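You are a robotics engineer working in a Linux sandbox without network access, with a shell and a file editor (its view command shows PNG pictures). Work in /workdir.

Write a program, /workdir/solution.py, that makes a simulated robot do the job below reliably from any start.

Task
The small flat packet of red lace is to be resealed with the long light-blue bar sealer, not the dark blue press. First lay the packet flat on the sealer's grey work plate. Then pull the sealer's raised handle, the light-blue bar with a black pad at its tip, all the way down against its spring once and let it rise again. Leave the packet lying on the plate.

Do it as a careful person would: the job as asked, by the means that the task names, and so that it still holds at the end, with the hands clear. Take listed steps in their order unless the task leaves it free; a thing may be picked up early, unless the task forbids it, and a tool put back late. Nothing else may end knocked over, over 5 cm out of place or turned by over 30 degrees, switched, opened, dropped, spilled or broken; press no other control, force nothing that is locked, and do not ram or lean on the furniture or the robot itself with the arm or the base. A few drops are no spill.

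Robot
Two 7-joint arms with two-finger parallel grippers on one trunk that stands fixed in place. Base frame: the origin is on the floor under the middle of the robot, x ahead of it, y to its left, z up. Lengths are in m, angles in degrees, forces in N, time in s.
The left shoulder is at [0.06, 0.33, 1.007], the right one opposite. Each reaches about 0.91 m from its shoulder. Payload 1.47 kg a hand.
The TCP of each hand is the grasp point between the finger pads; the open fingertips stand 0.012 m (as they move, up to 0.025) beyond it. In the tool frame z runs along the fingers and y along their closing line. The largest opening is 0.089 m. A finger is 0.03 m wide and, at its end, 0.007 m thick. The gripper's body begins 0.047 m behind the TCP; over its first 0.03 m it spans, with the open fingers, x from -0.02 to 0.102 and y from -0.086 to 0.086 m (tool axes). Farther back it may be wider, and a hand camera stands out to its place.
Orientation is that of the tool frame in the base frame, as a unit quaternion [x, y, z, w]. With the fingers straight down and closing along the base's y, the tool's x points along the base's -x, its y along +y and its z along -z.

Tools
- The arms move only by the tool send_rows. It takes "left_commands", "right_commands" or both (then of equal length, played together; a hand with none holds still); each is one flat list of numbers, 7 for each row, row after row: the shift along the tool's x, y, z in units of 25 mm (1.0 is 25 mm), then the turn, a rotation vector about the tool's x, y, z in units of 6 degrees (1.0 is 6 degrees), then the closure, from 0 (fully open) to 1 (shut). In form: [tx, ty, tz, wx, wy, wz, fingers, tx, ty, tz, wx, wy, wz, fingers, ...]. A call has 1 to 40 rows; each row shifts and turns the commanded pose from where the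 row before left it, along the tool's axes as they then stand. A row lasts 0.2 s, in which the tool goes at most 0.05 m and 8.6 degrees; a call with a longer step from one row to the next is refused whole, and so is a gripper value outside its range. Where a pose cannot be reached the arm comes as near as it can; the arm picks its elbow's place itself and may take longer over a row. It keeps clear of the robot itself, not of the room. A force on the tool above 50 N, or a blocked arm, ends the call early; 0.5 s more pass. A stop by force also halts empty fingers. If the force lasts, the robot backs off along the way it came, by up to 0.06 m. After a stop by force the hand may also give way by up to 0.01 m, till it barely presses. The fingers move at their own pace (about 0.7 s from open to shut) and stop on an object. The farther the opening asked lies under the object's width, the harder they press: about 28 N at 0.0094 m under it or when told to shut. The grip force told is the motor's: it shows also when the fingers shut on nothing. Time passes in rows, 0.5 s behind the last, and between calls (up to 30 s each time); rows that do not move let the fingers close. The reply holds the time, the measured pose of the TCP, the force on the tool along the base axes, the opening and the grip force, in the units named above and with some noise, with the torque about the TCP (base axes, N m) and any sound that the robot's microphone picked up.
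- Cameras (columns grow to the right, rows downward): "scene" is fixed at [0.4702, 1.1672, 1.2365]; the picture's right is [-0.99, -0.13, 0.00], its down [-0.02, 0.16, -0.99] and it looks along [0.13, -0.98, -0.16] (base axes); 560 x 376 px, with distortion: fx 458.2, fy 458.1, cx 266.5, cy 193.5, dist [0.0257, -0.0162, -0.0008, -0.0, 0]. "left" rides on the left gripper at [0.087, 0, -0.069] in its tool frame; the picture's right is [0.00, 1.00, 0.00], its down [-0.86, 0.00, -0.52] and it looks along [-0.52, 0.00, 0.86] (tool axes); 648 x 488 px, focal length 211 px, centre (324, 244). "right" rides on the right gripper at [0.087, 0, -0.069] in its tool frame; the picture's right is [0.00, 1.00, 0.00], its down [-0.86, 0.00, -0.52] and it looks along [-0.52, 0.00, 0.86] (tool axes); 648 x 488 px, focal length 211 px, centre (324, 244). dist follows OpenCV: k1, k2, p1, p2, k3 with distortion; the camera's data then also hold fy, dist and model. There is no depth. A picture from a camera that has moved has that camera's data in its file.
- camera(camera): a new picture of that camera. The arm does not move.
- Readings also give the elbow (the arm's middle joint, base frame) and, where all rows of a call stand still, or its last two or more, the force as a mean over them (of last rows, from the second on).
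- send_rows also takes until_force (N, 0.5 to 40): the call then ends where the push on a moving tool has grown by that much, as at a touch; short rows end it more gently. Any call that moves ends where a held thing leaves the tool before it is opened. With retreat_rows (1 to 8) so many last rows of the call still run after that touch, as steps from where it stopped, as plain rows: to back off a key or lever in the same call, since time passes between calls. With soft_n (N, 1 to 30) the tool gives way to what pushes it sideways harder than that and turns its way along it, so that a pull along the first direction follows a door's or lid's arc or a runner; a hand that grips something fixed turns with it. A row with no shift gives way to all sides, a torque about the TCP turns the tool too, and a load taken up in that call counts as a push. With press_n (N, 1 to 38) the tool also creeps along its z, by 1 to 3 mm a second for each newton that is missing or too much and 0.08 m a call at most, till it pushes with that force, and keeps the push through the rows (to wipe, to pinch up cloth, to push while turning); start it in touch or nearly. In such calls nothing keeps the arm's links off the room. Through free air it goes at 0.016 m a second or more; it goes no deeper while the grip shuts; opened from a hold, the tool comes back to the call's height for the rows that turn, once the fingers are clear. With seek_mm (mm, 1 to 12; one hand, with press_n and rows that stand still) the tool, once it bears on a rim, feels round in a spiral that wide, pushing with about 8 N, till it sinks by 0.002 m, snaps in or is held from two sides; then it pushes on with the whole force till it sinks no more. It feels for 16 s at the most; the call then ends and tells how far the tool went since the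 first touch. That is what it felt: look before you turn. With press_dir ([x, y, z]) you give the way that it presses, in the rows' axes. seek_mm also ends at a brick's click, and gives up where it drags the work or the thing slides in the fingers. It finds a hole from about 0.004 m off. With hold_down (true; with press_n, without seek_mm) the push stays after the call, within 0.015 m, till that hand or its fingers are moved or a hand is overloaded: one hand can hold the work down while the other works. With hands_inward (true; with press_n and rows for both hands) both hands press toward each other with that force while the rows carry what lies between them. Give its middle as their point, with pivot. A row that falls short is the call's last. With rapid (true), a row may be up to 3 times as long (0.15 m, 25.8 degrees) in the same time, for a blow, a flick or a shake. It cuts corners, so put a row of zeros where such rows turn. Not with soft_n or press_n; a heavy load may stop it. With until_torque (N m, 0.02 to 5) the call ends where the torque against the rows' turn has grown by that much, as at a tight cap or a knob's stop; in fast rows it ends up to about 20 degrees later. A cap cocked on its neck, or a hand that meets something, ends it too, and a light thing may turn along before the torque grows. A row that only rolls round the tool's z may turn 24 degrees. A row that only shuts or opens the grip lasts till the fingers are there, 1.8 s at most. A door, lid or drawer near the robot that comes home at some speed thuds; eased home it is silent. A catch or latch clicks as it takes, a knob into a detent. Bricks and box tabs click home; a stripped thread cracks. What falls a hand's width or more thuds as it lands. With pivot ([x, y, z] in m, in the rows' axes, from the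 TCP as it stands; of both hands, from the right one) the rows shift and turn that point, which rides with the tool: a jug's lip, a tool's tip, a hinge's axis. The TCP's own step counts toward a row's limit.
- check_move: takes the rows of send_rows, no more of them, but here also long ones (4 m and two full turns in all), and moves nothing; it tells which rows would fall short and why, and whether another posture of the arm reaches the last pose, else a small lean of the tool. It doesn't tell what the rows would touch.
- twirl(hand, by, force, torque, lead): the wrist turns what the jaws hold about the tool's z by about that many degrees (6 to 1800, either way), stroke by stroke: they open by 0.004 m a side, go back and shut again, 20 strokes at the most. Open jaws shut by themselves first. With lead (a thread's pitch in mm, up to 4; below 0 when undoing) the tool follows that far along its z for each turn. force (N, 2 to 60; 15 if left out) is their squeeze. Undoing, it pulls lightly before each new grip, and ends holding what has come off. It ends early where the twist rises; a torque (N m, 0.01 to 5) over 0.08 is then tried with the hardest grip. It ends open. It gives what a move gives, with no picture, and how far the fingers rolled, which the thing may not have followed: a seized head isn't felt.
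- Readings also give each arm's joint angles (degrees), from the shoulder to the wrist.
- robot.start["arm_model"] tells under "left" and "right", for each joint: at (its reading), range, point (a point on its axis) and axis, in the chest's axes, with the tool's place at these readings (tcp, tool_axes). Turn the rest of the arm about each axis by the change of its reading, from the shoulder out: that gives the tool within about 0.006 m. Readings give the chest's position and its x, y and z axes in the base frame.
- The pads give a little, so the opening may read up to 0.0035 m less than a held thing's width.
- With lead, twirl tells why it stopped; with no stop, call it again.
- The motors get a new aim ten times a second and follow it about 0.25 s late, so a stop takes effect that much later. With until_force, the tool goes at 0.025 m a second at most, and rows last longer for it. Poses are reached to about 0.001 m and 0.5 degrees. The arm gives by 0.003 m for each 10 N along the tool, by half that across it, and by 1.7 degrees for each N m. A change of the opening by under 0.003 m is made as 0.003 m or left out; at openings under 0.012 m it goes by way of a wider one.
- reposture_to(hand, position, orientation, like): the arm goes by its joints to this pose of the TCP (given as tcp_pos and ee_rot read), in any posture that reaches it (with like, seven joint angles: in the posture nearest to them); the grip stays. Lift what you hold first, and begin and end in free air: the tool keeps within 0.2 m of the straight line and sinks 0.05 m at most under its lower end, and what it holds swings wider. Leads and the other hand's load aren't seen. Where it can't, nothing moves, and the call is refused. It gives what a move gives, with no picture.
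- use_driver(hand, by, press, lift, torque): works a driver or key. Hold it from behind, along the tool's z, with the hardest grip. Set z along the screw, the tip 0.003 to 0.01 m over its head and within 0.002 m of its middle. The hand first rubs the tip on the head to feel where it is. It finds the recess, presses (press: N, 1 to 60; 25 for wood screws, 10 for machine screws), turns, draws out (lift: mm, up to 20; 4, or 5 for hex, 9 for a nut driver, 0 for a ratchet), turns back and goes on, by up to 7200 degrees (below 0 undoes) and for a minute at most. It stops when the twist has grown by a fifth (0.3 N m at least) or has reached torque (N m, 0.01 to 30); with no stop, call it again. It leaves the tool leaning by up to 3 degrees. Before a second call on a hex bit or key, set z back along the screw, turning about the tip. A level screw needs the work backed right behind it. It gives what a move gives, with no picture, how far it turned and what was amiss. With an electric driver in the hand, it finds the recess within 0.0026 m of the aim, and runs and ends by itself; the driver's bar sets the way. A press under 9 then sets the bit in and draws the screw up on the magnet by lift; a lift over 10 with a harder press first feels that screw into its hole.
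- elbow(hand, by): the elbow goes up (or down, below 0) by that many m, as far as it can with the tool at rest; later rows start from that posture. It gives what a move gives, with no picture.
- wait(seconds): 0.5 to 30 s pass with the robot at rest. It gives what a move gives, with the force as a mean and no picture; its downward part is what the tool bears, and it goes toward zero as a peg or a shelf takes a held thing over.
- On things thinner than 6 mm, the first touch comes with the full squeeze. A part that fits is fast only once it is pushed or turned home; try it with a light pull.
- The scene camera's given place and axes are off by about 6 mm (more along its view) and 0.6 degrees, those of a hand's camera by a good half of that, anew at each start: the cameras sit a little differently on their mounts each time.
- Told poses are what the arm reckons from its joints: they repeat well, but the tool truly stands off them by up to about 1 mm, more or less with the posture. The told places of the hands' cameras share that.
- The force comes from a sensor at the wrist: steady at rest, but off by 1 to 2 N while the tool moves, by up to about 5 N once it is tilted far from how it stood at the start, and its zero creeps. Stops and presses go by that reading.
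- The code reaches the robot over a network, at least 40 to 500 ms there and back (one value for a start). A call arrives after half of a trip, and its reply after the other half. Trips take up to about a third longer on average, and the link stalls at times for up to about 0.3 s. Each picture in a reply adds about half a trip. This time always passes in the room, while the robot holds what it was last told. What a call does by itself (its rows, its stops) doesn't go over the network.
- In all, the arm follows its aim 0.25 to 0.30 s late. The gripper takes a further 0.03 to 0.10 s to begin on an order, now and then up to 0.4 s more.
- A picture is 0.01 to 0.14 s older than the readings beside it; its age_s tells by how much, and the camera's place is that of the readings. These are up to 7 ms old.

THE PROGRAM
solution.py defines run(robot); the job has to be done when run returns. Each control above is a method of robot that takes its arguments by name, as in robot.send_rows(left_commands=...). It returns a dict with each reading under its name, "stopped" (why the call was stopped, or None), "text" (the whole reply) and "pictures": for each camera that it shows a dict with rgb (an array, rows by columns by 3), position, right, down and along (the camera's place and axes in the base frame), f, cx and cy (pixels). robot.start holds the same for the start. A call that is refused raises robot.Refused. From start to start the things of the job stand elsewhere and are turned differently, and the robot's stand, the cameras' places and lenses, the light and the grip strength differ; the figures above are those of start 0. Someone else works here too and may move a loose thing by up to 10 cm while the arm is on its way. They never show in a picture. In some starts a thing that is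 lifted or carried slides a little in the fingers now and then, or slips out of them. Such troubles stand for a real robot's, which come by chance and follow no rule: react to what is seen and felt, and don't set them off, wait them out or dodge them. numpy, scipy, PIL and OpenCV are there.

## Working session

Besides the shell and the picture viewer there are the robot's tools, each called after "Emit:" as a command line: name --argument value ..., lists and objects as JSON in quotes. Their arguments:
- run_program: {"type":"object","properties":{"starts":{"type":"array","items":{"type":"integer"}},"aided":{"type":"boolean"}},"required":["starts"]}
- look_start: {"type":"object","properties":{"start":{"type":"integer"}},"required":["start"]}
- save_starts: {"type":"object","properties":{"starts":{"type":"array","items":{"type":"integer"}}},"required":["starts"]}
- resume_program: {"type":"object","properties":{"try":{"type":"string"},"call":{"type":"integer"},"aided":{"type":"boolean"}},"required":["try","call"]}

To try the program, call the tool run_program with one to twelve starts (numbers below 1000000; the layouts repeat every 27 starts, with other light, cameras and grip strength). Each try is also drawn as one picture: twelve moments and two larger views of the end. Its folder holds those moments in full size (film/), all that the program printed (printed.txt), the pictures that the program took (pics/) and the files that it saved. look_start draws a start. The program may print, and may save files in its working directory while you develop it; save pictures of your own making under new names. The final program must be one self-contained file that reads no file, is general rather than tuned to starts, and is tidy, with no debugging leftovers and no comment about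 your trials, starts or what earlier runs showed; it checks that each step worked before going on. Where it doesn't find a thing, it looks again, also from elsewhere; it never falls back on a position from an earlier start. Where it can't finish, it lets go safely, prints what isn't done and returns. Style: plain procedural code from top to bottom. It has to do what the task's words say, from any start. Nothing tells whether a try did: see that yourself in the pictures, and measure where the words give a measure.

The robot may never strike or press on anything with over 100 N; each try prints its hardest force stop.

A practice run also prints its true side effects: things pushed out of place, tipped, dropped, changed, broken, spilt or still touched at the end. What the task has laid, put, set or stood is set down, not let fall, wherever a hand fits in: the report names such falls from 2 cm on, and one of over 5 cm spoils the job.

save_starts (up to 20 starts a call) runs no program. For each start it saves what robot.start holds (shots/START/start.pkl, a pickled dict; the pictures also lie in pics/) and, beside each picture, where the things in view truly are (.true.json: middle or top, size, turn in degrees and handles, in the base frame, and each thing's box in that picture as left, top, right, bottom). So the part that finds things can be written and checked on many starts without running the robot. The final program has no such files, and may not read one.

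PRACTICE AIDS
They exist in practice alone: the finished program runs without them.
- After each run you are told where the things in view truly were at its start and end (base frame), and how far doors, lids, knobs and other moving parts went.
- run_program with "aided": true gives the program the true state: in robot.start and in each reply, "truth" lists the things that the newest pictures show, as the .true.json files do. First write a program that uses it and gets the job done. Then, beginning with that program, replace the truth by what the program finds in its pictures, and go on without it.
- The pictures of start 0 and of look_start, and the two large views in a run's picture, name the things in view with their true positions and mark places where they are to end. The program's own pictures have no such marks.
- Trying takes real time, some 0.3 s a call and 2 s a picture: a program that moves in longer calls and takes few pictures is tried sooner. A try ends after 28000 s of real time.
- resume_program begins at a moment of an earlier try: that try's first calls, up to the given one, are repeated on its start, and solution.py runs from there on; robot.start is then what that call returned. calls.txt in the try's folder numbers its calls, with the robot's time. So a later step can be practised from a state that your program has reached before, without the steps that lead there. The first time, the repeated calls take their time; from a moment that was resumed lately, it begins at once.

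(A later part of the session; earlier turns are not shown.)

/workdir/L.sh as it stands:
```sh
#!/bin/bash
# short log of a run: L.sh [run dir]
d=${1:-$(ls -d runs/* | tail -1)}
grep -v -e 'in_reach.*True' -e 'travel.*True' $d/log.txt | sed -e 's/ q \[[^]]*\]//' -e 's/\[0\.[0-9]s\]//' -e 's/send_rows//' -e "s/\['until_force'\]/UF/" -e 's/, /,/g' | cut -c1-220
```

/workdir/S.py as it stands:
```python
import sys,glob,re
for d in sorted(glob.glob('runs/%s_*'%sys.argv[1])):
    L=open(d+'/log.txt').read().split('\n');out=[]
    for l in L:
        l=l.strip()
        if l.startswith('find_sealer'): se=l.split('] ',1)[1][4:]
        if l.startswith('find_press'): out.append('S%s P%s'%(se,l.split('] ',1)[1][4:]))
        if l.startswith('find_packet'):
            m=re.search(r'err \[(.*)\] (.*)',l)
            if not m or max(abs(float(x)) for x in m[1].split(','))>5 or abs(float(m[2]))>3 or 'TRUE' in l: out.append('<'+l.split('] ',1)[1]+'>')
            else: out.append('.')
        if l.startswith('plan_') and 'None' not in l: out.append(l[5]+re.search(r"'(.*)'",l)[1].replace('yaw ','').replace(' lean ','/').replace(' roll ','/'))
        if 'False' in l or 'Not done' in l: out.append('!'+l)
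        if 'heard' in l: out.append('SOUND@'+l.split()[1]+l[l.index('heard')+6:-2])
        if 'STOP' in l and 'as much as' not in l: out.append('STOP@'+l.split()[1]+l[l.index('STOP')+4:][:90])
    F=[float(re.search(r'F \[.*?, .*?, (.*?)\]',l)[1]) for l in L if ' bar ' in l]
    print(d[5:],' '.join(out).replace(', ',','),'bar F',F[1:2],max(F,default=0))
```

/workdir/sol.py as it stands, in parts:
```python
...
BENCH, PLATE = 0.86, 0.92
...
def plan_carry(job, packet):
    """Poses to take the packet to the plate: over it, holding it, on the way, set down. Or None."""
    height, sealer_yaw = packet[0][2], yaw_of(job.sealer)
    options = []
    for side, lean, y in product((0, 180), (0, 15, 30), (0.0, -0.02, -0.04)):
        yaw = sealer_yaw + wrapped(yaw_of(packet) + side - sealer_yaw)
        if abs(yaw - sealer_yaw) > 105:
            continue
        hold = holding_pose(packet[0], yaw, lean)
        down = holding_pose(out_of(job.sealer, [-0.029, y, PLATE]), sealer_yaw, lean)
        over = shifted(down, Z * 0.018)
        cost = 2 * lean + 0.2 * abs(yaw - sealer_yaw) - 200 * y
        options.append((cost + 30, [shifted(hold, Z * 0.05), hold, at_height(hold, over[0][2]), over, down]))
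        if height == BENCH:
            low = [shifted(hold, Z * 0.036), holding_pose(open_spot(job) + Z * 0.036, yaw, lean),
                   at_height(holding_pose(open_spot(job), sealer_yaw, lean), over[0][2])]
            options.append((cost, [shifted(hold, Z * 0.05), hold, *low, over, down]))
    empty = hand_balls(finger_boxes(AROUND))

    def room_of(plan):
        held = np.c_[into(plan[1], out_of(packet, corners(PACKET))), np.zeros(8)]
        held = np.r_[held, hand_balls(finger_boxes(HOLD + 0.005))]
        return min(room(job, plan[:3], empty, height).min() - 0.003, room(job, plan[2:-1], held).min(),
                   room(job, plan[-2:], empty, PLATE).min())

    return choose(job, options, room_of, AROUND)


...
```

```bash
cd /workdir && cp sol.py sol_v020.py && python3 - <<'EOF'
s=open('sol.py').read()
def rep(a,b):
    global s
    assert s.count(a)==1,a
    s=s.replace(a,b)
rep("product((0, 180), (0, 15, 30), (0.0, -0.02, -0.04))","product((0, 180), (0, 9, 18, 30), (0.0, -0.02, -0.04))")
rep("[-0.029, y, PLATE]","[-0.026, y, PLATE]")
rep("0.2 * abs(yaw - sealer_yaw) - 200 * y","0.2 * abs(yaw - sealer_yaw) - 800 * y")
open('sol.py','w').write(s)
EOF
cat sol.py dbg.txt > solution.py; timeout 500 python3 t13.py 2>&1 | cut -c1-110 | head -30
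```

```text
0 | CARRY yaw 3 lean 9 roll -0 n7 room 0.022
1 | slide yaw 3 lean 15 roll -10 n5 room 0.022 3s | CARRY yaw 54 lean 9 roll -0 n7 room 0.022
2 | slide yaw 11 lean 28 roll -20 n5 room 0.021 1s | CARRY yaw -78 lean 9 roll -0 n7 room 0.022
3 | CARRY yaw -84 lean 18 roll -0 n7 room 0.012
4 | CARRY yaw 14 lean 9 roll -0 n7 room 0.022
5 | slide yaw 0 lean 30 roll -0 n5 room 0.022 0s | CARRY yaw 72 lean 9 roll -0 n7 room 0.022
6 | CARRY yaw -31 lean 9 roll -0 n7 room 0.022
7 | CARRY yaw -34 lean 9 roll -0 n7 room 0.022
8 | CARRY yaw -9 lean 9 roll -0 n7 room 0.022
9 | CARRY yaw -77 lean 9 roll -0 n7 room 0.022
10 | slide yaw 19 lean 42 roll -20 n5 room 0.022 1s | CARRY yaw 20 lean 9 roll -0 n7 room 0.022
11 | CARRY yaw 4 lean 9 roll -0 n7 room 0.022
12 | slide yaw 6 lean 29 roll -10 n4 room 0.022 1s | slide yaw 3 lean 15 roll -10 n5 room 0.022 0s | CARRY yaw
13 | slide yaw 0 lean 15 roll -0 n5 room 0.022 2s | CARRY yaw 70 lean 9 roll -0 n7 room 0.022
14 | slide yaw 5 lean 14 roll -20 n5 room 0.020 11s | CARRY yaw 5 lean 9 roll -0 n7 room 0.022
15 | CARRY yaw -5 lean 9 roll -0 n7 room 0.022
16 | CARRY yaw -71 lean 9 roll -0 n7 room 0.022
17 | slide yaw -0 lean 15 roll -0 n5 room 0.020 4s | CARRY yaw 16 lean 9 roll -0 n7 room 0.022
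18 | CARRY yaw 76 lean 9 roll -0 n7 room 0.022
19 | CARRY yaw 72 lean 9 roll -0 n7 room 0.022
20 | slide yaw 0 lean 30 roll -0 n5 room 0.022 1s | CARRY yaw -43 lean 9 roll -0 n7 room 0.022
21 | slide yaw -0 lean 30 roll -0 n4 room 0.021 2s | slide yaw 3 lean 15 roll -10 n5 room 0.022 0s | CARRY yaw
22 | CARRY yaw 4 lean 9 roll -0 n7 room 0.022
23 | CARRY yaw -76 lean 9 roll -0 n7 room 0.022
24 | CARRY yaw -13 lean 9 roll -0 n7 room 0.022
25 | CARRY yaw 50 lean 9 roll -0 n7 room 0.022
26 | CARRY yaw 39 lean 9 roll -0 n7 room 0.022
```

Emit:
run_program --starts '[57,68,64,56,59,63,54]' --aided true

```text
start 57: the program ran to its end; ended at 100 s after 50 calls; force stops 0; side effects: none; picture: runs/021_start57/film.png
truly, at the start (base frame, m): lace pack middle [0.607, 0.283, 0.865], turned -172.0 degrees; sealer jaw top [0.471, 0.55, 0.92], turned -87.0 degrees; impulse sealer bar middle [0.535, 0.572, 0.99], turned to -0.0 degrees (shut 0.0, open 18.0); hot foil press lever middle [0.527, 0.137, 1.234], turned to -0.0 degrees (shut 0.0, open 62.0); hot foil press ram middle [0.5, 0.136, 1.0], slid to -0.0 (shut -0.002, open 0.058); hot foil press power switch middle [0.545, 0.031, 0.937], slid to 0.0 (shut 0.0, open 0.016); leather tag middle [0.317, 0.088, 0.862], turned -77.0 degrees; embossing folder middle [0.375, -0.23, 0.909], turned to -0.0 degrees (shut 0.0, open 80.0); leather tag middle [0.313, 0.177, 0.862], turned -82.0 degrees; embossing roller sliding bed middle [0.381, -0.23, 0.897], slid to 0.0 (shut 0.0, open 0.285); embossing roller roller middle [0.521, -0.224, 0.936], turned to 0.0 degrees (shut 0.0, open 360.0)
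truly, at the end (base frame, m): lace pack middle [0.444, 0.55, 0.925], turned -88.0 degrees; sealer jaw top [0.471, 0.55, 0.92], turned -87.0 degrees; impulse sealer bar middle [0.535, 0.572, 0.99], turned to -0.0 degrees (shut 0.0, open 18.0); taped kraft box middle [0.259, 0.485, 0.875], turned -83.0 degrees; impulse sealer timer dial middle [0.493, 0.401, 0.9], turned to 0.0 degrees (shut 0.0, open 120.0); taped kraft box middle [0.253, 0.61, 0.875], turned -79.0 degrees; impulse sealer middle [0.477, 0.535, 0.912], turned -87.0 degrees; embossing roller crank middle [0.529, -0.383, 1.003], turned to 0.0 degrees (shut 0.0, open 360.0); embossing folder middle [0.375, -0.23, 0.909], turned to -0.0 degrees (shut 0.0, open 80.0); embossing roller sliding bed middle [0.381, -0.23, 0.897], slid to 0.0 (shut 0.0, open 0.285); rubber stamp middle [0.247, 0.745, 0.899], turned -97.0 degrees; embossing roller roller middle [0.521, -0.224, 0.936], turned to 0.0 degrees (shut 0.0, open 360.0); hot foil press ram middle [0.5, 0.136, 1.0], slid to -0.0 (shut -0.002, open 0.058); leather tag middle [0.313, 0.177, 0.862], turned -82.0 degrees; hot foil press lever middle [0.527, 0.137, 1.234], turned to -0.0 degrees (shut 0.0, open 62.0); impulse sealer cord middle [0.693, 0.519, 0.882]
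truly, parts that move: impulse sealer bar turns from 0 (shut) to 18 (open) degrees: -0 at the start, -0 to 18 on the way, -0 at the end; hot foil press lever turns from 0 (shut) to 62 (open) degrees: -0 at the start, -0 to -0 on the way, -0 at the end; hot foil press ram slides from -2 (shut) to 58 (open) mm: -0 at the start, -0 to -0 on the way, -0 at the end; hot foil press power switch slides from 0 (shut) to 16 (open) mm: 0 at the start, 0 to 0 on the way, 0 at the end; embossing folder turns from 0 (shut) to 80 (open) degrees: -0 at the start, -0 to -0 on the way, -0 at the end; embossing roller sliding bed slides from 0 (shut) to 285 (open) mm: 0 at the start, 0 to 0 on the way, 0 at the end; embossing roller roller turns from 0 (shut) to 360 (open) degrees: 0 at the start, 0 to 0 on the way, 0 at the end; embossing roller crank turns from 0 (shut) to 360 (open) degrees: 0 at the start, 0 to 0 on the way, 0 at the end
['Done: the packet lies on the plate; the handle went down once and is up again.']

start 68: the program ran to its end; ended at 138 s after 66 calls; force stops 0; side effects: none; picture: runs/021_start68/film.png
truly, at the start (base frame, m): lace pack middle [0.606, 0.181, 0.865], turned -87.0 degrees; sealer jaw top [0.554, 0.491, 0.92], turned -92.0 degrees; impulse sealer bar middle [0.62, 0.507, 0.99], turned to -0.0 degrees (shut 0.0, open 18.0); hot foil press lever middle [0.577, 0.075, 1.234], turned to -0.0 degrees (shut 0.0, open 62.0); hot foil press ram middle [0.55, 0.076, 1.0], slid to -0.0 (shut -0.002, open 0.058); leather tag middle [0.363, 0.042, 0.862], turned -82.0 degrees; leather tag middle [0.366, 0.132, 0.862], turned -87.0 degrees; hot foil press power switch middle [0.586, -0.033, 0.937], slid to 0.0 (shut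 0.0, open 0.016); taped kraft box middle [0.338, 0.443, 0.875], turned -88.0 degrees; embossing folder middle [0.395, -0.279, 0.909], turned to -0.0 degrees (shut 0.0, open 80.0); embossing roller sliding bed middle [0.402, -0.279, 0.897], slid to 0.0 (shut 0.0, open 0.285)
truly, at the end (base frame, m): lace pack middle [0.526, 0.492, 0.924], turned -93.0 degrees; sealer jaw top [0.554, 0.491, 0.92], turned -92.0 degrees; impulse sealer bar middle [0.62, 0.507, 0.99], turned to -0.0 degrees (shut 0.0, open 18.0); taped kraft box middle [0.338, 0.443, 0.875], turned -88.0 degrees; impulse sealer timer dial middle [0.564, 0.34, 0.9], turned to 0.0 degrees (shut 0.0, open 120.0); taped kraft box middle [0.342, 0.568, 0.875], turned -84.0 degrees; impulse sealer middle [0.559, 0.476, 0.912], turned -92.0 degrees; embossing folder middle [0.395, -0.279, 0.909], turned to -0.0 degrees (shut 0.0, open 80.0); embossing roller sliding bed middle [0.402, -0.279, 0.897], slid to 0.0 (shut 0.0, open 0.285); embossing roller crank middle [0.536, -0.444, 1.003], turned to 0.0 degrees (shut 0.0, open 360.0); rubber stamp middle [0.347, 0.703, 0.899], turned -102.0 degrees; embossing roller roller middle [0.542, -0.284, 0.936], turned to 0.0 degrees (shut 0.0, open 360.0); hot foil press ram middle [0.55, 0.076, 1.0], slid to -0.0 (shut -0.002, open 0.058); leather tag middle [0.366, 0.132, 0.862], turned -87.0 degrees; hot foil press lever middle [0.577, 0.075, 1.234], turned to -0.0 degrees (shut 0.0, open 62.0); impulse sealer cord middle [0.773, 0.441, 0.882]
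truly, parts that move: impulse sealer bar turns from 0 (shut) to 18 (open) degrees: -0 at the start, -0 to 18 on the way, -0 at the end; hot foil press lever turns from 0 (shut) to 62 (open) degrees: -0 at the start, -0 to -0 on the way, -0 at the end; hot foil press ram slides from -2 (shut) to 58 (open) mm: -0 at the start, -0 to -0 on the way, -0 at the end; hot foil press power switch slides from 0 (shut) to 16 (open) mm: 0 at the start, 0 to 0 on the way, 0 at the end; embossing folder turns from 0 (shut) to 80 (open) degrees: -0 at the start, -0 to -0 on the way, -0 at the end; embossing roller sliding bed slides from 0 (shut) to 285 (open) mm: 0 at the start, 0 to 0 on the way, 0 at the end; embossing roller crank turns from 0 (shut) to 360 (open) degrees: 0 at the start, 0 to 0 on the way, 0 at the end; embossing roller roller turns from 0 (shut) to 360 (open) degrees: 0 at the start, 0 to 0 on the way, 0 at the end
['Done: the packet lies on the plate; the handle went down once and is up again.']

start 64: the program ran to its end; ended at 138 s after 71 calls; force stops 0; side effects: none; picture: runs/021_start64/film.png
truly, at the start (base frame, m): lace pack middle [0.672, 0.276, 0.865], turned 115.0 degrees; sealer jaw top [0.665, 0.576, 0.92], turned -85.0 degrees; impulse sealer bar middle [0.728, 0.6, 0.99], turned to -0.0 degrees (shut 0.0, open 18.0); leather tag middle [0.527, 0.109, 0.862], turned -75.0 degrees; leather tag middle [0.52, 0.198, 0.862], turned -80.0 degrees; taped kraft box middle [0.455, 0.504, 0.875], turned -81.0 degrees; hot foil press lever middle [0.736, 0.165, 1.234], turned to -0.0 degrees (shut 0.0, open 62.0)
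truly, at the end (base frame, m): lace pack middle [0.637, 0.575, 0.924], turned 94.0 degrees; sealer jaw top [0.665, 0.576, 0.92], turned -85.0 degrees; impulse sealer bar middle [0.728, 0.6, 0.99], turned to -0.0 degrees (shut 0.0, open 18.0); taped kraft box middle [0.455, 0.504, 0.875], turned -81.0 degrees; impulse sealer timer dial middle [0.692, 0.428, 0.9], turned to 0.0 degrees (shut 0.0, open 120.0); taped kraft box middle [0.445, 0.629, 0.875], turned -77.0 degrees; impulse sealer middle [0.671, 0.562, 0.912], turned -85.0 degrees; rubber stamp middle [0.434, 0.763, 0.899], turned -95.0 degrees; hot foil press ram middle [0.708, 0.163, 1.0], slid to -0.0 (shut -0.002, open 0.058); leather tag middle [0.52, 0.198, 0.862], turned -80.0 degrees; hot foil press lever middle [0.736, 0.165, 1.234], turned to -0.0 degrees (shut 0.0, open 62.0); impulse sealer cord middle [0.888, 0.552, 0.882]; parcel scale tare button middle [0.672, 0.848, 0.879], slid to -0.0 (shut 0.0, open 0.002); embossing folder middle [0.596, -0.207, 0.909], turned to -0.0 degrees (shut 0.0, open 80.0); impulse sealer plug middle [0.961, 0.585, 0.99], turned -85.0 degrees
truly, parts that move: impulse sealer bar turns from 0 (shut) to 18 (open) degrees: -0 at the start, -0 to 18 on the way, -0 at the end; hot foil press lever turns from 0 (shut) to 62 (open) degrees: -0 at the start, -0 to -0 on the way, -0 at the end; embossing folder turns from 0 (shut) to 80 (open) degrees: -0 at the start, -0 to -0 on the way, -0 at the end; hot foil press ram slides from -2 (shut) to 58 (open) mm: -0 at the start, -0 to -0 on the way, -0 at the end; impulse sealer timer dial turns from 0 (shut) to 120 (open) degrees: 0 at the start, 0 to 0 on the way, 0 at the end; hot foil press power switch slides from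 0 (shut) to 16 (open) mm: 0 at the start, 0 to 0 on the way, 0 at the end; parcel scale tare button slides from 0 (shut) to 2 (open) mm: -0 at the start, -0 to -0 on the way, -0 at the end; poly tubing drawer slides from 0 (shut) to 336 (open) mm: 0 at the start, 0 to 0 on the way, 0 at the end
['Done: the packet lies on the plate; the handle went down once and is up again.']

start 56: the program ran to its end; ended at 128 s after 63 calls; force stops 0; side effects: none; picture: runs/021_start56/film.png
truly, at the start (base frame, m): lace pack middle [0.495, 0.228, 0.865], turned 10.0 degrees; sealer jaw top [0.521, 0.514, 0.92], turned -92.0 degrees; impulse sealer bar middle [0.587, 0.531, 0.99], turned to -0.0 degrees (shut 0.0, open 18.0); hot foil press lever middle [0.545, 0.098, 1.234], turned to -0.0 degrees (shut 0.0, open 62.0); hot foil press ram middle [0.518, 0.099, 1.0], slid to -0.0 (shut -0.002, open 0.058); leather tag middle [0.332, 0.065, 0.862], turned -82.0 degrees; hot foil press power switch middle [0.554, -0.009, 0.937], slid to 0.0 (shut 0.0, open 0.016); leather tag middle [0.335, 0.155, 0.862], turned -87.0 degrees; embossing folder middle [0.365, -0.256, 0.909], turned to -0.0 degrees (shut 0.0, open 80.0); taped kraft box middle [0.304, 0.466, 0.875], turned -88.0 degrees; embossing roller sliding bed middle [0.372, -0.256, 0.897], slid to 0.0 (shut 0.0, open 0.285); embossing roller roller middle [0.512, -0.261, 0.936], turned to 0.0 degrees (shut 0.0, open 360.0); impulse sealer timer dial middle [0.531, 0.364, 0.9], turned to 0.0 degrees (shut 0.0, open 120.0)
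truly, at the end (base frame, m): lace pack middle [0.493, 0.516, 0.924], turned 88.0 degrees; sealer jaw top [0.521, 0.514, 0.92], turned -92.0 degrees; impulse sealer bar middle [0.587, 0.531, 0.99], turned to -0.0 degrees (shut 0.0, open 18.0); taped kraft box middle [0.304, 0.466, 0.875], turned -88.0 degrees; impulse sealer timer dial middle [0.531, 0.364, 0.9], turned to 0.0 degrees (shut 0.0, open 120.0); taped kraft box middle [0.308, 0.591, 0.875], turned -84.0 degrees; impulse sealer middle [0.526, 0.499, 0.912], turned -92.0 degrees; embossing folder middle [0.365, -0.256, 0.909], turned to -0.0 degrees (shut 0.0, open 80.0); embossing roller crank middle [0.506, -0.42, 1.003], turned to 0.0 degrees (shut 0.0, open 360.0); embossing roller sliding bed middle [0.372, -0.256, 0.897], slid to 0.0 (shut 0.0, open 0.285); rubber stamp middle [0.313, 0.726, 0.899], turned -102.0 degrees; embossing roller roller middle [0.512, -0.261, 0.936], turned to 0.0 degrees (shut 0.0, open 360.0); leather tag middle [0.335, 0.155, 0.862], turned -87.0 degrees; hot foil press ram middle [0.518, 0.099, 1.0], slid to -0.0 (shut -0.002, open 0.058); hot foil press lever middle [0.545, 0.098, 1.234], turned to -0.0 degrees (shut 0.0, open 62.0); impulse sealer cord middle [0.74, 0.466, 0.882]
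truly, parts that move: impulse sealer bar turns from 0 (shut) to 18 (open) degrees: -0 at the start, -0 to 18 on the way, -0 at the end; hot foil press lever turns from 0 (shut) to 62 (open) degrees: -0 at the start, -0 to -0 on the way, -0 at the end; hot foil press ram slides from -2 (shut) to 58 (open) mm: -0 at the start, -0 to -0 on the way, -0 at the end; hot foil press power switch slides from 0 (shut) to 16 (open) mm: 0 at the start, 0 to 0 on the way, 0 at the end; embossing folder turns from 0 (shut) to 80 (open) degrees: -0 at the start, -0 to -0 on the way, -0 at the end; embossing roller sliding bed slides from 0 (shut) to 285 (open) mm: 0 at the start, 0 to 0 on the way, 0 at the end; embossing roller roller turns from 0 (shut) to 360 (open) degrees: 0 at the start, 0 to 0 on the way, 0 at the end; impulse sealer timer dial turns from 0 (shut) to 120 (open) degrees: 0 at the start, 0 to 0 on the way, 0 at the end
['Done: the packet lies on the plate; the handle went down once and is up again.']

start 59: the program ran to its end; ended at 108 s after 64 calls; force stops 0; side effects: none; picture: runs/021_start59/film.png
truly, at the start (base frame, m): lace pack middle [0.541, 0.31, 0.865], turned -11.0 degrees; sealer jaw top [0.493, 0.564, 0.92], turned -83.0 degrees; impulse sealer bar middle [0.555, 0.59, 0.99], turned to -0.0 degrees (shut 0.0, open 18.0); hot foil press lever middle [0.577, 0.156, 1.234], turned to -0.0 degrees (shut 0.0, open 62.0); hot foil press ram middle [0.55, 0.152, 1.0], slid to -0.0 (shut -0.002, open 0.058); leather tag middle [0.371, 0.091, 0.862], turned -73.0 degrees; leather tag middle [0.361, 0.181, 0.862], turned -78.0 degrees; ribbon reel middle [0.71, 0.527, 1.431], turned -84.0 degrees; hot foil press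 power switch middle [0.602, 0.051, 0.937], slid to 0.0 (shut 0.0, open 0.016); taped kraft box middle [0.285, 0.484, 0.875], turned -79.0 degrees; ribbon reel middle [0.732, 0.429, 1.431], turned -85.0 degrees; impulse sealer timer dial middle [0.525, 0.416, 0.9], turned to 0.0 degrees (shut 0.0, open 120.0); ribbon reel middle [0.733, 0.342, 1.431], turned -82.0 degrees; embossing folder middle [0.451, -0.221, 0.909], turned to -0.0 degrees (shut 0.0, open 80.0); embossing roller sliding bed middle [0.458, -0.221, 0.897], slid to 0.0 (shut 0.0, open 0.285); taped kraft box middle [0.271, 0.608, 0.875], turned -75.0 degrees
truly, at the end (base frame, m): lace pack middle [0.465, 0.563, 0.924], turned -85.0 degrees; sealer jaw top [0.493, 0.564, 0.92], turned -83.0 degrees; impulse sealer bar middle [0.555, 0.59, 0.99], turned to -0.0 degrees (shut 0.0, open 18.0); taped kraft box middle [0.285, 0.484, 0.875], turned -79.0 degrees; taped kraft box middle [0.271, 0.608, 0.875], turned -75.0 degrees; impulse sealer timer dial middle [0.525, 0.416, 0.9], turned to 0.0 degrees (shut 0.0, open 120.0); impulse sealer middle [0.499, 0.549, 0.912], turned -83.0 degrees; rubber stamp middle [0.255, 0.742, 0.899], turned -93.0 degrees; embossing folder middle [0.451, -0.221, 0.909], turned to -0.0 degrees (shut 0.0, open 80.0); embossing roller sliding bed middle [0.458, -0.221, 0.897], slid to 0.0 (shut 0.0, open 0.285); embossing roller crank middle [0.615, -0.363, 1.003], turned to 0.0 degrees (shut 0.0, open 360.0); leather tag middle [0.361, 0.181, 0.862], turned -78.0 degrees; hot foil press ram middle [0.55, 0.152, 1.0], slid to -0.0 (shut -0.002, open 0.058); hot foil press lever middle [0.577, 0.156, 1.234], turned to -0.0 degrees (shut 0.0, open 62.0); impulse sealer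 cord middle [0.716, 0.548, 0.882]; parcel scale tare button middle [0.49, 0.835, 0.879], slid to -0.0 (shut 0.0, open 0.002)
truly, parts that move: impulse sealer bar turns from 0 (shut) to 18 (open) degrees: -0 at the start, -0 to 18 on the way, -0 at the end; hot foil press lever turns from 0 (shut) to 62 (open) degrees: -0 at the start, -0 to -0 on the way, -0 at the end; hot foil press ram slides from -2 (shut) to 58 (open) mm: -0 at the start, -0 to -0 on the way, -0 at the end; hot foil press power switch slides from 0 (shut) to 16 (open) mm: 0 at the start, 0 to 0 on the way, 0 at the end; impulse sealer timer dial turns from 0 (shut) to 120 (open) degrees: 0 at the start, 0 to 0 on the way, 0 at the end; embossing folder turns from 0 (shut) to 80 (open) degrees: -0 at the start, -0 to -0 on the way, -0 at the end; embossing roller sliding bed slides from 0 (shut) to 285 (open) mm: 0 at the start, 0 to 0 on the way, 0 at the end; embossing roller crank turns from 0 (shut) to 360 (open) degrees: 0 at the start, 0 to 0 on the way, 0 at the end
['Done: the packet lies on the plate; the handle went down once and is up again.']

start 63: the program ran to its end; ended at 342 s after 191 calls; force stops 0; side effects: none; picture: runs/021_start63/film.png
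truly, at the start (base frame, m): lace pack middle [0.279, 0.299, 0.865], turned 16.0 degrees; sealer jaw top [0.523, 0.532, 0.92], turned -87.0 degrees; impulse sealer bar middle [0.587, 0.554, 0.99], turned to -0.0 degrees (shut 0.0, open 18.0); hot foil press lever middle [0.581, 0.119, 1.234], turned to -0.0 degrees (shut 0.0, open 62.0); hot foil press ram middle [0.553, 0.118, 1.0], slid to -0.0 (shut -0.002, open 0.058); leather tag middle [0.371, 0.069, 0.862], turned -77.0 degrees; leather tag middle [0.366, 0.159, 0.862], turned -82.0 degrees; hot foil press power switch middle [0.599, 0.013, 0.937], slid to 0.0 (shut 0.0, open 0.016); taped kraft box middle [0.311, 0.466, 0.875], turned -83.0 degrees; embossing folder middle [0.43, -0.249, 0.909], turned to -0.0 degrees (shut 0.0, open 80.0); embossing roller sliding bed middle [0.437, -0.248, 0.897], slid to 0.0 (shut 0.0, open 0.285); taped kraft box middle [0.305, 0.591, 0.875], turned -79.0 degrees
truly, at the end (base frame, m): lace pack middle [0.496, 0.534, 0.925], turned 92.0 degrees; sealer jaw top [0.523, 0.532, 0.92], turned -87.0 degrees; impulse sealer bar middle [0.587, 0.554, 0.99], turned to -0.0 degrees (shut 0.0, open 18.0); taped kraft box middle [0.311, 0.466, 0.875], turned -83.0 degrees; impulse sealer timer dial middle [0.545, 0.383, 0.9], turned to 0.0 degrees (shut 0.0, open 120.0); taped kraft box middle [0.305, 0.591, 0.875], turned -79.0 degrees; impulse sealer middle [0.529, 0.517, 0.912], turned -87.0 degrees; embossing folder middle [0.43, -0.249, 0.909], turned to -0.0 degrees (shut 0.0, open 80.0); rubber stamp middle [0.298, 0.726, 0.899], turned -97.0 degrees; embossing roller sliding bed middle [0.437, -0.248, 0.897], slid to 0.0 (shut 0.0, open 0.285); embossing roller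 crank middle [0.584, -0.401, 1.003], turned to 0.0 degrees (shut 0.0, open 360.0); embossing roller roller middle [0.576, -0.241, 0.936], turned to 0.0 degrees (shut 0.0, open 360.0); hot foil press ram middle [0.553, 0.118, 1.0], slid to -0.0 (shut -0.002, open 0.058); leather tag middle [0.366, 0.159, 0.862], turned -82.0 degrees; hot foil press lever middle [0.581, 0.119, 1.234], turned to -0.0 degrees (shut 0.0, open 62.0); impulse sealer cord middle [0.745, 0.502, 0.882]
truly, parts that move: impulse sealer bar turns from 0 (shut) to 18 (open) degrees: -0 at the start, -0 to 18 on the way, -0 at the end; hot foil press lever turns from 0 (shut) to 62 (open) degrees: -0 at the start, -0 to -0 on the way, -0 at the end; hot foil press ram slides from -2 (shut) to 58 (open) mm: -0 at the start, -0 to -0 on the way, -0 at the end; hot foil press power switch slides from 0 (shut) to 16 (open) mm: 0 at the start, 0 to 0 on the way, 0 at the end; embossing folder turns from 0 (shut) to 80 (open) degrees: -0 at the start, -0 to -0 on the way, -0 at the end; embossing roller sliding bed slides from 0 (shut) to 285 (open) mm: 0 at the start, 0 to 0 on the way, 0 at the end; embossing roller crank turns from 0 (shut) to 360 (open) degrees: 0 at the start, 0 to 0 on the way, 0 at the end; embossing roller roller turns from 0 (shut) to 360 (open) degrees: 0 at the start, 0 to 0 on the way, 0 at the end
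['Done: the packet lies on the plate; the handle went down once and is up again.']

start 54: the program ran to its end; ended at 123 s after 72 calls; force stops 0; side effects: none; picture: runs/021_start54/film.png
truly, at the start (base frame, m): lace pack middle [0.452, 0.266, 0.865], turned -92.0 degrees; sealer jaw top [0.712, 0.477, 0.92], turned -95.0 degrees; impulse sealer bar middle [0.779, 0.49, 0.99], turned to -0.0 degrees (shut 0.0, open 18.0); taped kraft box middle [0.493, 0.441, 0.875], turned -91.0 degrees; hot foil press lever middle [0.713, 0.06, 1.234], turned to -0.0 degrees (shut 0.0, open 62.0); leather tag middle [0.497, 0.039, 0.862], turned -85.0 degrees; taped kraft box middle [0.504, 0.566, 0.875], turned -87.0 degrees; leather tag middle [0.505, 0.129, 0.862], turned -90.0 degrees; hot foil press ram middle [0.685, 0.063, 1.0], slid to -0.0 (shut -0.002, open 0.058)
truly, at the end (base frame, m): lace pack middle [0.683, 0.482, 0.924], turned -96.0 degrees; sealer jaw top [0.712, 0.477, 0.92], turned -95.0 degrees; impulse sealer bar middle [0.779, 0.49, 0.99], turned to -0.0 degrees (shut 0.0, open 18.0); taped kraft box middle [0.493, 0.441, 0.875], turned -91.0 degrees; taped kraft box middle [0.504, 0.566, 0.875], turned -87.0 degrees; impulse sealer timer dial middle [0.714, 0.326, 0.9], turned to 0.0 degrees (shut 0.0, open 120.0); impulse sealer middle [0.716, 0.462, 0.912], turned -95.0 degrees; rubber stamp middle [0.516, 0.7, 0.899], turned -105.0 degrees; embossing folder middle [0.512, -0.283, 0.909], turned to -0.0 degrees (shut 0.0, open 80.0); embossing roller sliding bed middle [0.519, -0.284, 0.897], slid to 0.0 (shut 0.0, open 0.285); leather tag middle [0.505, 0.129, 0.862], turned -90.0 degrees; hot foil press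 ram middle [0.685, 0.063, 1.0], slid to -0.0 (shut -0.002, open 0.058); hot foil press lever middle [0.713, 0.06, 1.234], turned to -0.0 degrees (shut 0.0, open 62.0); impulse sealer cord middle [0.928, 0.416, 0.882]; parcel scale tare button middle [0.765, 0.743, 0.879], slid to -0.0 (shut 0.0, open 0.002); embossing roller crank middle [0.644, -0.455, 1.003], turned to 0.0 degrees (shut 0.0, open 360.0)
truly, parts that move: impulse sealer bar turns from 0 (shut) to 18 (open) degrees: -0 at the start, -0 to 18 on the way, -0 at the end; hot foil press lever turns from 0 (shut) to 62 (open) degrees: -0 at the start, -0 to -0 on the way, -0 at the end; hot foil press ram slides from -2 (shut) to 58 (open) mm: -0 at the start, -0 to -0 on the way, -0 at the end; embossing folder turns from 0 (shut) to 80 (open) degrees: -0 at the start, -0 to -0 on the way, -0 at the end; embossing roller sliding bed slides from 0 (shut) to 285 (open) mm: 0 at the start, 0 to 0 on the way, 0 at the end; embossing roller crank turns from 0 (shut) to 360 (open) degrees: 0 at the start, 0 to 0 on the way, 0 at the end; impulse sealer timer dial turns from 0 (shut) to 120 (open) degrees: 0 at the start, 0 to 0 on the way, 0 at the end; hot foil press power switch slides from 0 (shut) to 16 (open) mm: 0 at the start, 0 to 0 on the way, 0 at the end
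['Done: the packet lies on the plate; the handle went down once and is up again.']
```

```bash
cd /workdir && python3 S.py 021 | cut -c1-420; for d in runs/021_*; do ./L.sh $d | grep -A3 'grip True' | tail -3 | cut -c1-90 | tr '\n' '|'; grep find_packet $d/log.txt | tail -1 | cut -c22-; done
```

```text
021_start54 S[-0.4,0.5,0.0] -1.1 P[-1.7,-1.3,0.0] -0.9 . c3/9/-0 . c5/9/-0 STOP@30.1 stopped in row 13 (left hand): the held thing left the tool; the commanded pose is now th . c5/9/-0 . c5/9/-0 . . SOUND@105.2 thud . bar F [5.7] 19.8
021_start56 S[0.1,1.0,0.0] -0.7 P[1.7,-2.3,0.0] -1.7 . s-24/29/-10 . s-24/29/-10 . c-76/9/-0 . c-79/9/-0 . SOUND@109.3 thud . bar F [4.8] 19.1
021_start57 S[0.1,0.3,0.0] -0.7 P[-1.2,-1.6,0.0] -1.7 . c-84/18/-0 . c-84/18/-0 . SOUND@80.4 thud . bar F [8.1] 27.3
021_start59 S[-0.7,0.9,0.0] -1.6 P[-3.0,-1.2,0.0] -1.6 . s-0/15/-0 . s-0/15/-0 . c74/9/-0 . c74/9/-0 . SOUND@93.1 thud . bar F [6.2] 24.5
021_start63 S[0.4,0.9,0.0] -0.7 P[0.1,-1.1,0.0] -1.2 . c-76/9/-0 . c-76/9/-0 STOP@38.8 stopped in row 40 (left hand): the held thing left the tool; the commanded pose is now th <None TRUE [-0.069,-0.165,0.896] tilt 31 yaw 38.0> <at [-0.065,-0.16,0.86] yaw -49 TRUE [-0.069,-0.165,0.896] tilt 31 yaw 38.0 err [4.0,5.0,-31.0] 4.7> s-4/14/15 <at [-0.075,-0.163,0.86] yaw -46 TRUE [-0.069,-0.165,0.896] tilt 31 yaw 38.0 err 
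021_start64 S[1.2,1.6,0.0] -1.0 P[-2.8,0.1,0.0] -2.0 . s19/42/-20 . s19/42/-20 . c21/9/-0 . c20/9/-0 . . . bar F [4.1] 16.3
021_start68 S[-0.0,0.7,0.0] -0.5 P[-0.2,-2.3,0.0] -0.0 . s5/14/-20 . s5/14/-20 . c5/9/-0 . c4/9/-0 . SOUND@121.7 thud . bar F [8.3] 26.2
t 57.2  n=28  p [0.6817,0.4822,0.964] F [-0.1,0.1,0.0] w 0.0534 g 5   |t 59.2  n=5 UF p [0.6817,0.4821,0.9468] F [-0.6,-0.3,0.9] w 0.0542 g 6  STOP stopped in ro|t 60.4  n=1  p [0.6816,0.4821,0.9467] F [-0.3,0.0,0.2] w 0.0792 g 0   |t [-0.029, 0.0, 0.92] yaw 0 err [0.0, -1.0, 1.0] 0.1
t 72.3  n=40  p [0.4919,0.5165,0.9643] F [-0.1,-0.1,-0.4] w 0.0553 g 5   |t 73.5  n=1  p [0.4916,0.5162,0.9643] F [0.0,0.0,-0.1] w 0.0553 g 6   |t 75.4  n=5 UF p [0.492,0.5167,0.951] F [0.2,0.4,0.5] w 0.0553 g 5  STOP stopped in row 5 |t [-0.026, -0.001, 0.92] yaw -0 err [2.0, -1.0, 1.0] -0.8
t 37.5  n=40  p [0.3718,0.3258,0.967] F [0.3,-0.5,0.1] w 0.0549 g 4   |t 41.8  n=17  p [0.4382,0.5498,0.9669] F [0.3,-0.1,-0.1] w 0.0549 g 4   |t 43.9  n=5 UF p [0.4379,0.5499,0.9488] F [0.2,-0.2,0.3] w 0.0549 g 4  STOP stopped in row|t [-0.026, -0.0, 0.92] yaw -0 err [1.0, -1.0, 0.0] -0.3
t 63.1  n=40  p [0.4619,0.5629,0.9623] F [0.3,-0.1,0.1] w 0.0547 g 4   |t 64.8  n=5 UF p [0.4622,0.563,0.9458] F [0.0,-0.2,0.2] w 0.0544 g 4  STOP stopped in row |t 65.8  n=1  p [0.4622,0.5631,0.9458] F [-0.1,-0.2,0.1] w 0.0792 g 0   |t [-0.029, -0.0, 0.92] yaw -1 err [-1.0, -1.0, 1.0] -0.8
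t 280.6  n=34  p [0.4937,0.5342,0.9639] F [-0.3,0.0,0.1] w 0.0545 g 4   |t 282.6  n=5 UF p [0.4938,0.5343,0.9473] F [-0.4,-0.4,0.4] w 0.0545 g 4  STOP stopped in r|t 284.2  n=1  p [0.494,0.5343,0.9474] F [-0.3,-0.5,0.4] w 0.0791 g 0   |t [-0.026, 0.002, 0.92] yaw 2 err [1.0, -0.0, 0.0] 2.0
t 71.4  n=28  p [0.6358,0.5757,0.9631] F [-0.1,-0.1,-0.2] w 0.0545 g 4   |t 73.2  n=5 UF p [0.6353,0.5749,0.9497] F [0.3,-0.2,0.6] w 0.0545 g 4  STOP stopped in row|t 74.9  n=1  p [0.6352,0.5749,0.9497] F [0.1,0.0,0.1] w 0.0792 g 0   |t [-0.028, -0.001, 0.92] yaw 0 err [1.0, -0.0, 1.0] -0.1
t 89.0  n=27  p [0.524,0.4932,0.9621] F [-0.1,0.0,-0.1] w 0.0543 g 4   |t 90.7  n=5 UF p [0.5243,0.4932,0.9446] F [-0.1,0.1,0.1] w 0.0543 g 5  STOP stopped in row|t 92.2  n=1  p [0.5243,0.4932,0.9447] F [-0.1,0.0,0.1] w 0.0791 g 0   |t [-0.028, 0.0, 0.92] yaw 1 err [0.0, 1.0, 1.0] 1.1
```

```bash
cd /workdir; ./L.sh runs/021_start63 | sed -n '14,200p' | grep -e find_packet -e plan_ -e STOP -e grip | grep -v 'plan_carry None' | cut -c1-135 | head -60
```

```text
  find_packet at [-0.252,-0.226,0.86] yaw -76 err [1.0,-0.0,0.0] 0.0
  plan_carry ('yaw -76 lean 9 roll -0',[[-0.253,-0.222,0.885],[-0.253,-0.222,0.921],[-0.108,-0.246,0.921],[-0.111,-0.25,0.963],[-0.029,
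  grip True
t 38.8  n=40  p [0.462,0.4203,0.9639] F [0.0,0.0,0.2] w 0.0520 g 0  STOP stopped in row 40 (left hand): the held thing left the tool; t
  find_packet None TRUE [-0.069,-0.165,0.896] tilt 31 yaw 38.0
  find_packet at [-0.065,-0.16,0.86] yaw -49 TRUE [-0.069,-0.165,0.896] tilt 31 yaw 38.0 err [4.0,5.0,-31.0] 4.7
  plan_slide ('yaw -4 lean 14 roll 15',[[-0.057,-0.16,0.899],[-0.099,-0.25,0.899]])
  find_packet at [-0.075,-0.163,0.86] yaw -46 TRUE [-0.069,-0.165,0.896] tilt 31 yaw 38.0 err [-6.0,1.0,-31.0] 7.9
  plan_slide ('yaw -4 lean 14 roll 15',[[-0.067,-0.163,0.899],[-0.099,-0.25,0.899]])
t 61.2  n=11 UF p [0.4623,0.3677,0.9363] F [0.3,-0.6,0.9] w 0.0000 g 18  STOP stopped in row 3 (left hand): the force on the tool chang
  find_packet at [-0.063,-0.159,0.86] yaw -51 TRUE [-0.069,-0.166,0.896] tilt 31 yaw 38.0 err [6.0,6.0,-31.0] 3.3
  plan_slide ('yaw -4 lean 14 roll 15',[[-0.055,-0.16,0.899],[-0.099,-0.25,0.899]])
  find_packet at [-0.076,-0.163,0.86] yaw -47 TRUE [-0.069,-0.166,0.896] tilt 31 yaw 38.0 err [-6.0,3.0,-31.0] 7.0
  plan_slide ('yaw -4 lean 14 roll 15',[[-0.067,-0.163,0.899],[-0.099,-0.25,0.899]])
t 78.7  n=11 UF p [0.4619,0.3676,0.9364] F [0.3,0.0,0.5] w 0.0000 g 16  STOP stopped in row 4 (left hand): the force on the tool change
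  find_packet at [-0.066,-0.161,0.86] yaw -50 TRUE [-0.069,-0.166,0.896] tilt 31 yaw 39.0 err [3.0,5.0,-31.0] 3.0
  plan_slide ('yaw -4 lean 14 roll 15',[[-0.058,-0.161,0.899],[-0.099,-0.25,0.899]])
  find_packet at [-0.076,-0.164,0.86] yaw -45 TRUE [-0.069,-0.166,0.896] tilt 31 yaw 39.0 err [-7.0,2.0,-31.0] 7.5
  plan_slide ('yaw -4 lean 14 roll 15',[[-0.068,-0.164,0.899],[-0.099,-0.25,0.899]])
t 96.0  n=11 UF p [0.4616,0.3666,0.9357] F [0.2,-0.2,0.6] w 0.0000 g 17  STOP stopped in row 4 (left hand): the force on the tool chang
  find_packet at [-0.066,-0.161,0.86] yaw -50 TRUE [-0.07,-0.167,0.896] tilt 31 yaw 40.0 err [4.0,6.0,-31.0] 2.0
  plan_slide ('yaw -4 lean 14 roll 15',[[-0.057,-0.161,0.899],[-0.099,-0.25,0.899]])
  find_packet at [-0.076,-0.164,0.86] yaw -47 TRUE [-0.07,-0.167,0.896] tilt 31 yaw 40.0 err [-6.0,3.0,-31.0] 5.0
  plan_slide ('yaw -4 lean 14 roll 15',[[-0.068,-0.164,0.899],[-0.099,-0.25,0.899]])
t 113.5  n=11 UF p [0.4614,0.3668,0.9363] F [0.1,-0.3,0.0] w 0.0000 g 13  STOP stopped in row 4 (left hand): the force on the tool chan
  find_packet at [-0.067,-0.163,0.86] yaw -48 TRUE [-0.071,-0.167,0.896] tilt 31 yaw 40.0 err [4.0,4.0,-31.0] 3.6
  plan_slide ('yaw -4 lean 14 roll 15',[[-0.059,-0.163,0.899],[-0.099,-0.25,0.899]])
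  find_packet at [-0.076,-0.165,0.86] yaw -45 TRUE [-0.071,-0.167,0.896] tilt 31 yaw 40.0 err [-5.0,2.0,-31.0] 7.4
  plan_slide ('yaw -4 lean 14 roll 15',[[-0.068,-0.165,0.899],[-0.099,-0.25,0.899]])
t 130.9  n=11 UF p [0.4613,0.3649,0.9353] F [0.2,-0.3,0.5] w 0.0000 g 17  STOP stopped in row 4 (left hand): the force on the tool chan
  find_packet at [-0.068,-0.162,0.86] yaw -48 TRUE [-0.071,-0.168,0.895] tilt 31 yaw 41.0 err [3.0,5.0,-30.0] 3.3
  plan_slide ('yaw -4 lean 14 roll 15',[[-0.06,-0.163,0.899],[-0.099,-0.25,0.899]])
  find_packet at [-0.078,-0.165,0.86] yaw -45 TRUE [-0.071,-0.168,0.895] tilt 31 yaw 41.0 err [-7.0,2.0,-30.0] 6.2
  plan_slide ('yaw -4 lean 14 roll 15',[[-0.07,-0.166,0.899],[-0.099,-0.25,0.899]])
t 148.3  n=11 UF p [0.4595,0.365,0.9356] F [0.2,-0.1,-0.1] w 0.0000 g 16  STOP stopped in row 4 (left hand): the force on the tool chan
  find_packet at [-0.069,-0.164,0.86] yaw -44 TRUE [-0.072,-0.169,0.895] tilt 31 yaw 42.0 err [3.0,4.0,-30.0] 5.6
  plan_slide ('yaw -4 lean 14 roll 15',[[-0.061,-0.165,0.899],[-0.099,-0.25,0.899]])
  find_packet at [-0.078,-0.166,0.86] yaw -41 TRUE [-0.072,-0.169,0.895] tilt 31 yaw 42.0 err [-6.0,2.0,-30.0] 8.6
  plan_slide ('yaw -4 lean 14 roll 15',[[-0.07,-0.166,0.899],[-0.099,-0.25,0.899]])
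t 165.8  n=11 UF p [0.4597,0.3642,0.9345] F [0.3,-0.4,0.3] w 0.0000 g 13  STOP stopped in row 4 (left hand): the force on the tool chan
  find_packet at [-0.07,-0.164,0.86] yaw -47 TRUE [-0.072,-0.169,0.895] tilt 31 yaw 43.0 err [3.0,4.0,-30.0] 2.1
  plan_slide ('yaw -4 lean 14 roll 15',[[-0.061,-0.165,0.899],[-0.099,-0.25,0.899]])
  find_packet at [-0.079,-0.167,0.86] yaw -38 TRUE [-0.072,-0.169,0.895] tilt 31 yaw 43.0 err [-6.0,1.0,-30.0] 10.5
  plan_slide ('yaw -4 lean 14 roll 15',[[-0.07,-0.167,0.899],[-0.099,-0.25,0.899]])
t 183.6  n=11 UF p [0.4585,0.3627,0.9339] F [0.4,-0.3,0.2] w 0.0000 g 15  STOP stopped in row 4 (left hand): the force on the tool chan
  find_packet at [-0.07,-0.165,0.86] yaw -43 TRUE [-0.073,-0.169,0.895] tilt 31 yaw 44.0 err [3.0,5.0,-30.0] 4.6
  plan_slide ('yaw -4 lean 14 roll 15',[[-0.062,-0.165,0.899],[-0.099,-0.25,0.899]])
  find_packet at [-0.08,-0.169,0.86] yaw -35 TRUE [-0.073,-0.169,0.895] tilt 31 yaw 44.0 err [-7.0,0.0,-30.0] 12.7
  plan_slide ('yaw -4 lean 14 roll 15',[[-0.072,-0.169,0.899],[-0.099,-0.25,0.899]])
t 201.2  n=11 UF p [0.4578,0.361,0.9329] F [0.1,-0.6,0.5] w 0.0000 g 15  STOP stopped in row 5 (left hand): the force on the tool chang
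  find_packet at [-0.07,-0.165,0.86] yaw -44 TRUE [-0.074,-0.169,0.895] tilt 31 yaw 43.0 err [5.0,4.0,-30.0] 5.2
  plan_slide ('yaw -4 lean 14 roll 15',[[-0.061,-0.165,0.899],[-0.099,-0.25,0.899]])
  find_packet at [-0.081,-0.168,0.86] yaw -35 TRUE [-0.074,-0.169,0.895] tilt 31 yaw 43.0 err [-7.0,1.0,-30.0] 14.0
  plan_slide ('yaw -4 lean 14 roll 15',[[-0.073,-0.168,0.899],[-0.099,-0.25,0.899]])
t 218.6  n=11 UF p [0.4576,0.3625,0.9341] F [-0.3,0.3,0.4] w 0.0000 g 17  STOP stopped in row 4 (left hand): the force on the tool chan
  find_packet at [-0.073,-0.168,0.86] yaw -45 err [3.0,1.0,0.0] 0.1
  plan_slide ('yaw -4 lean 14 roll 15',[[-0.064,-0.168,0.899],[-0.099,-0.25,0.899]])
  find_packet at [-0.073,-0.167,0.86] yaw -47 err [3.0,1.0,0.0] -1.6
  plan_slide ('yaw -4 lean 14 roll 15',[[-0.064,-0.168,0.899],[-0.099,-0.25,0.899]])
t 237.8  n=11 UF p [0.4655,0.3631,0.8985] F [-0.2,-0.1,0.4] w 0.0000 g 13  STOP stopped in row 11 (left hand): the force on the tool ch
```

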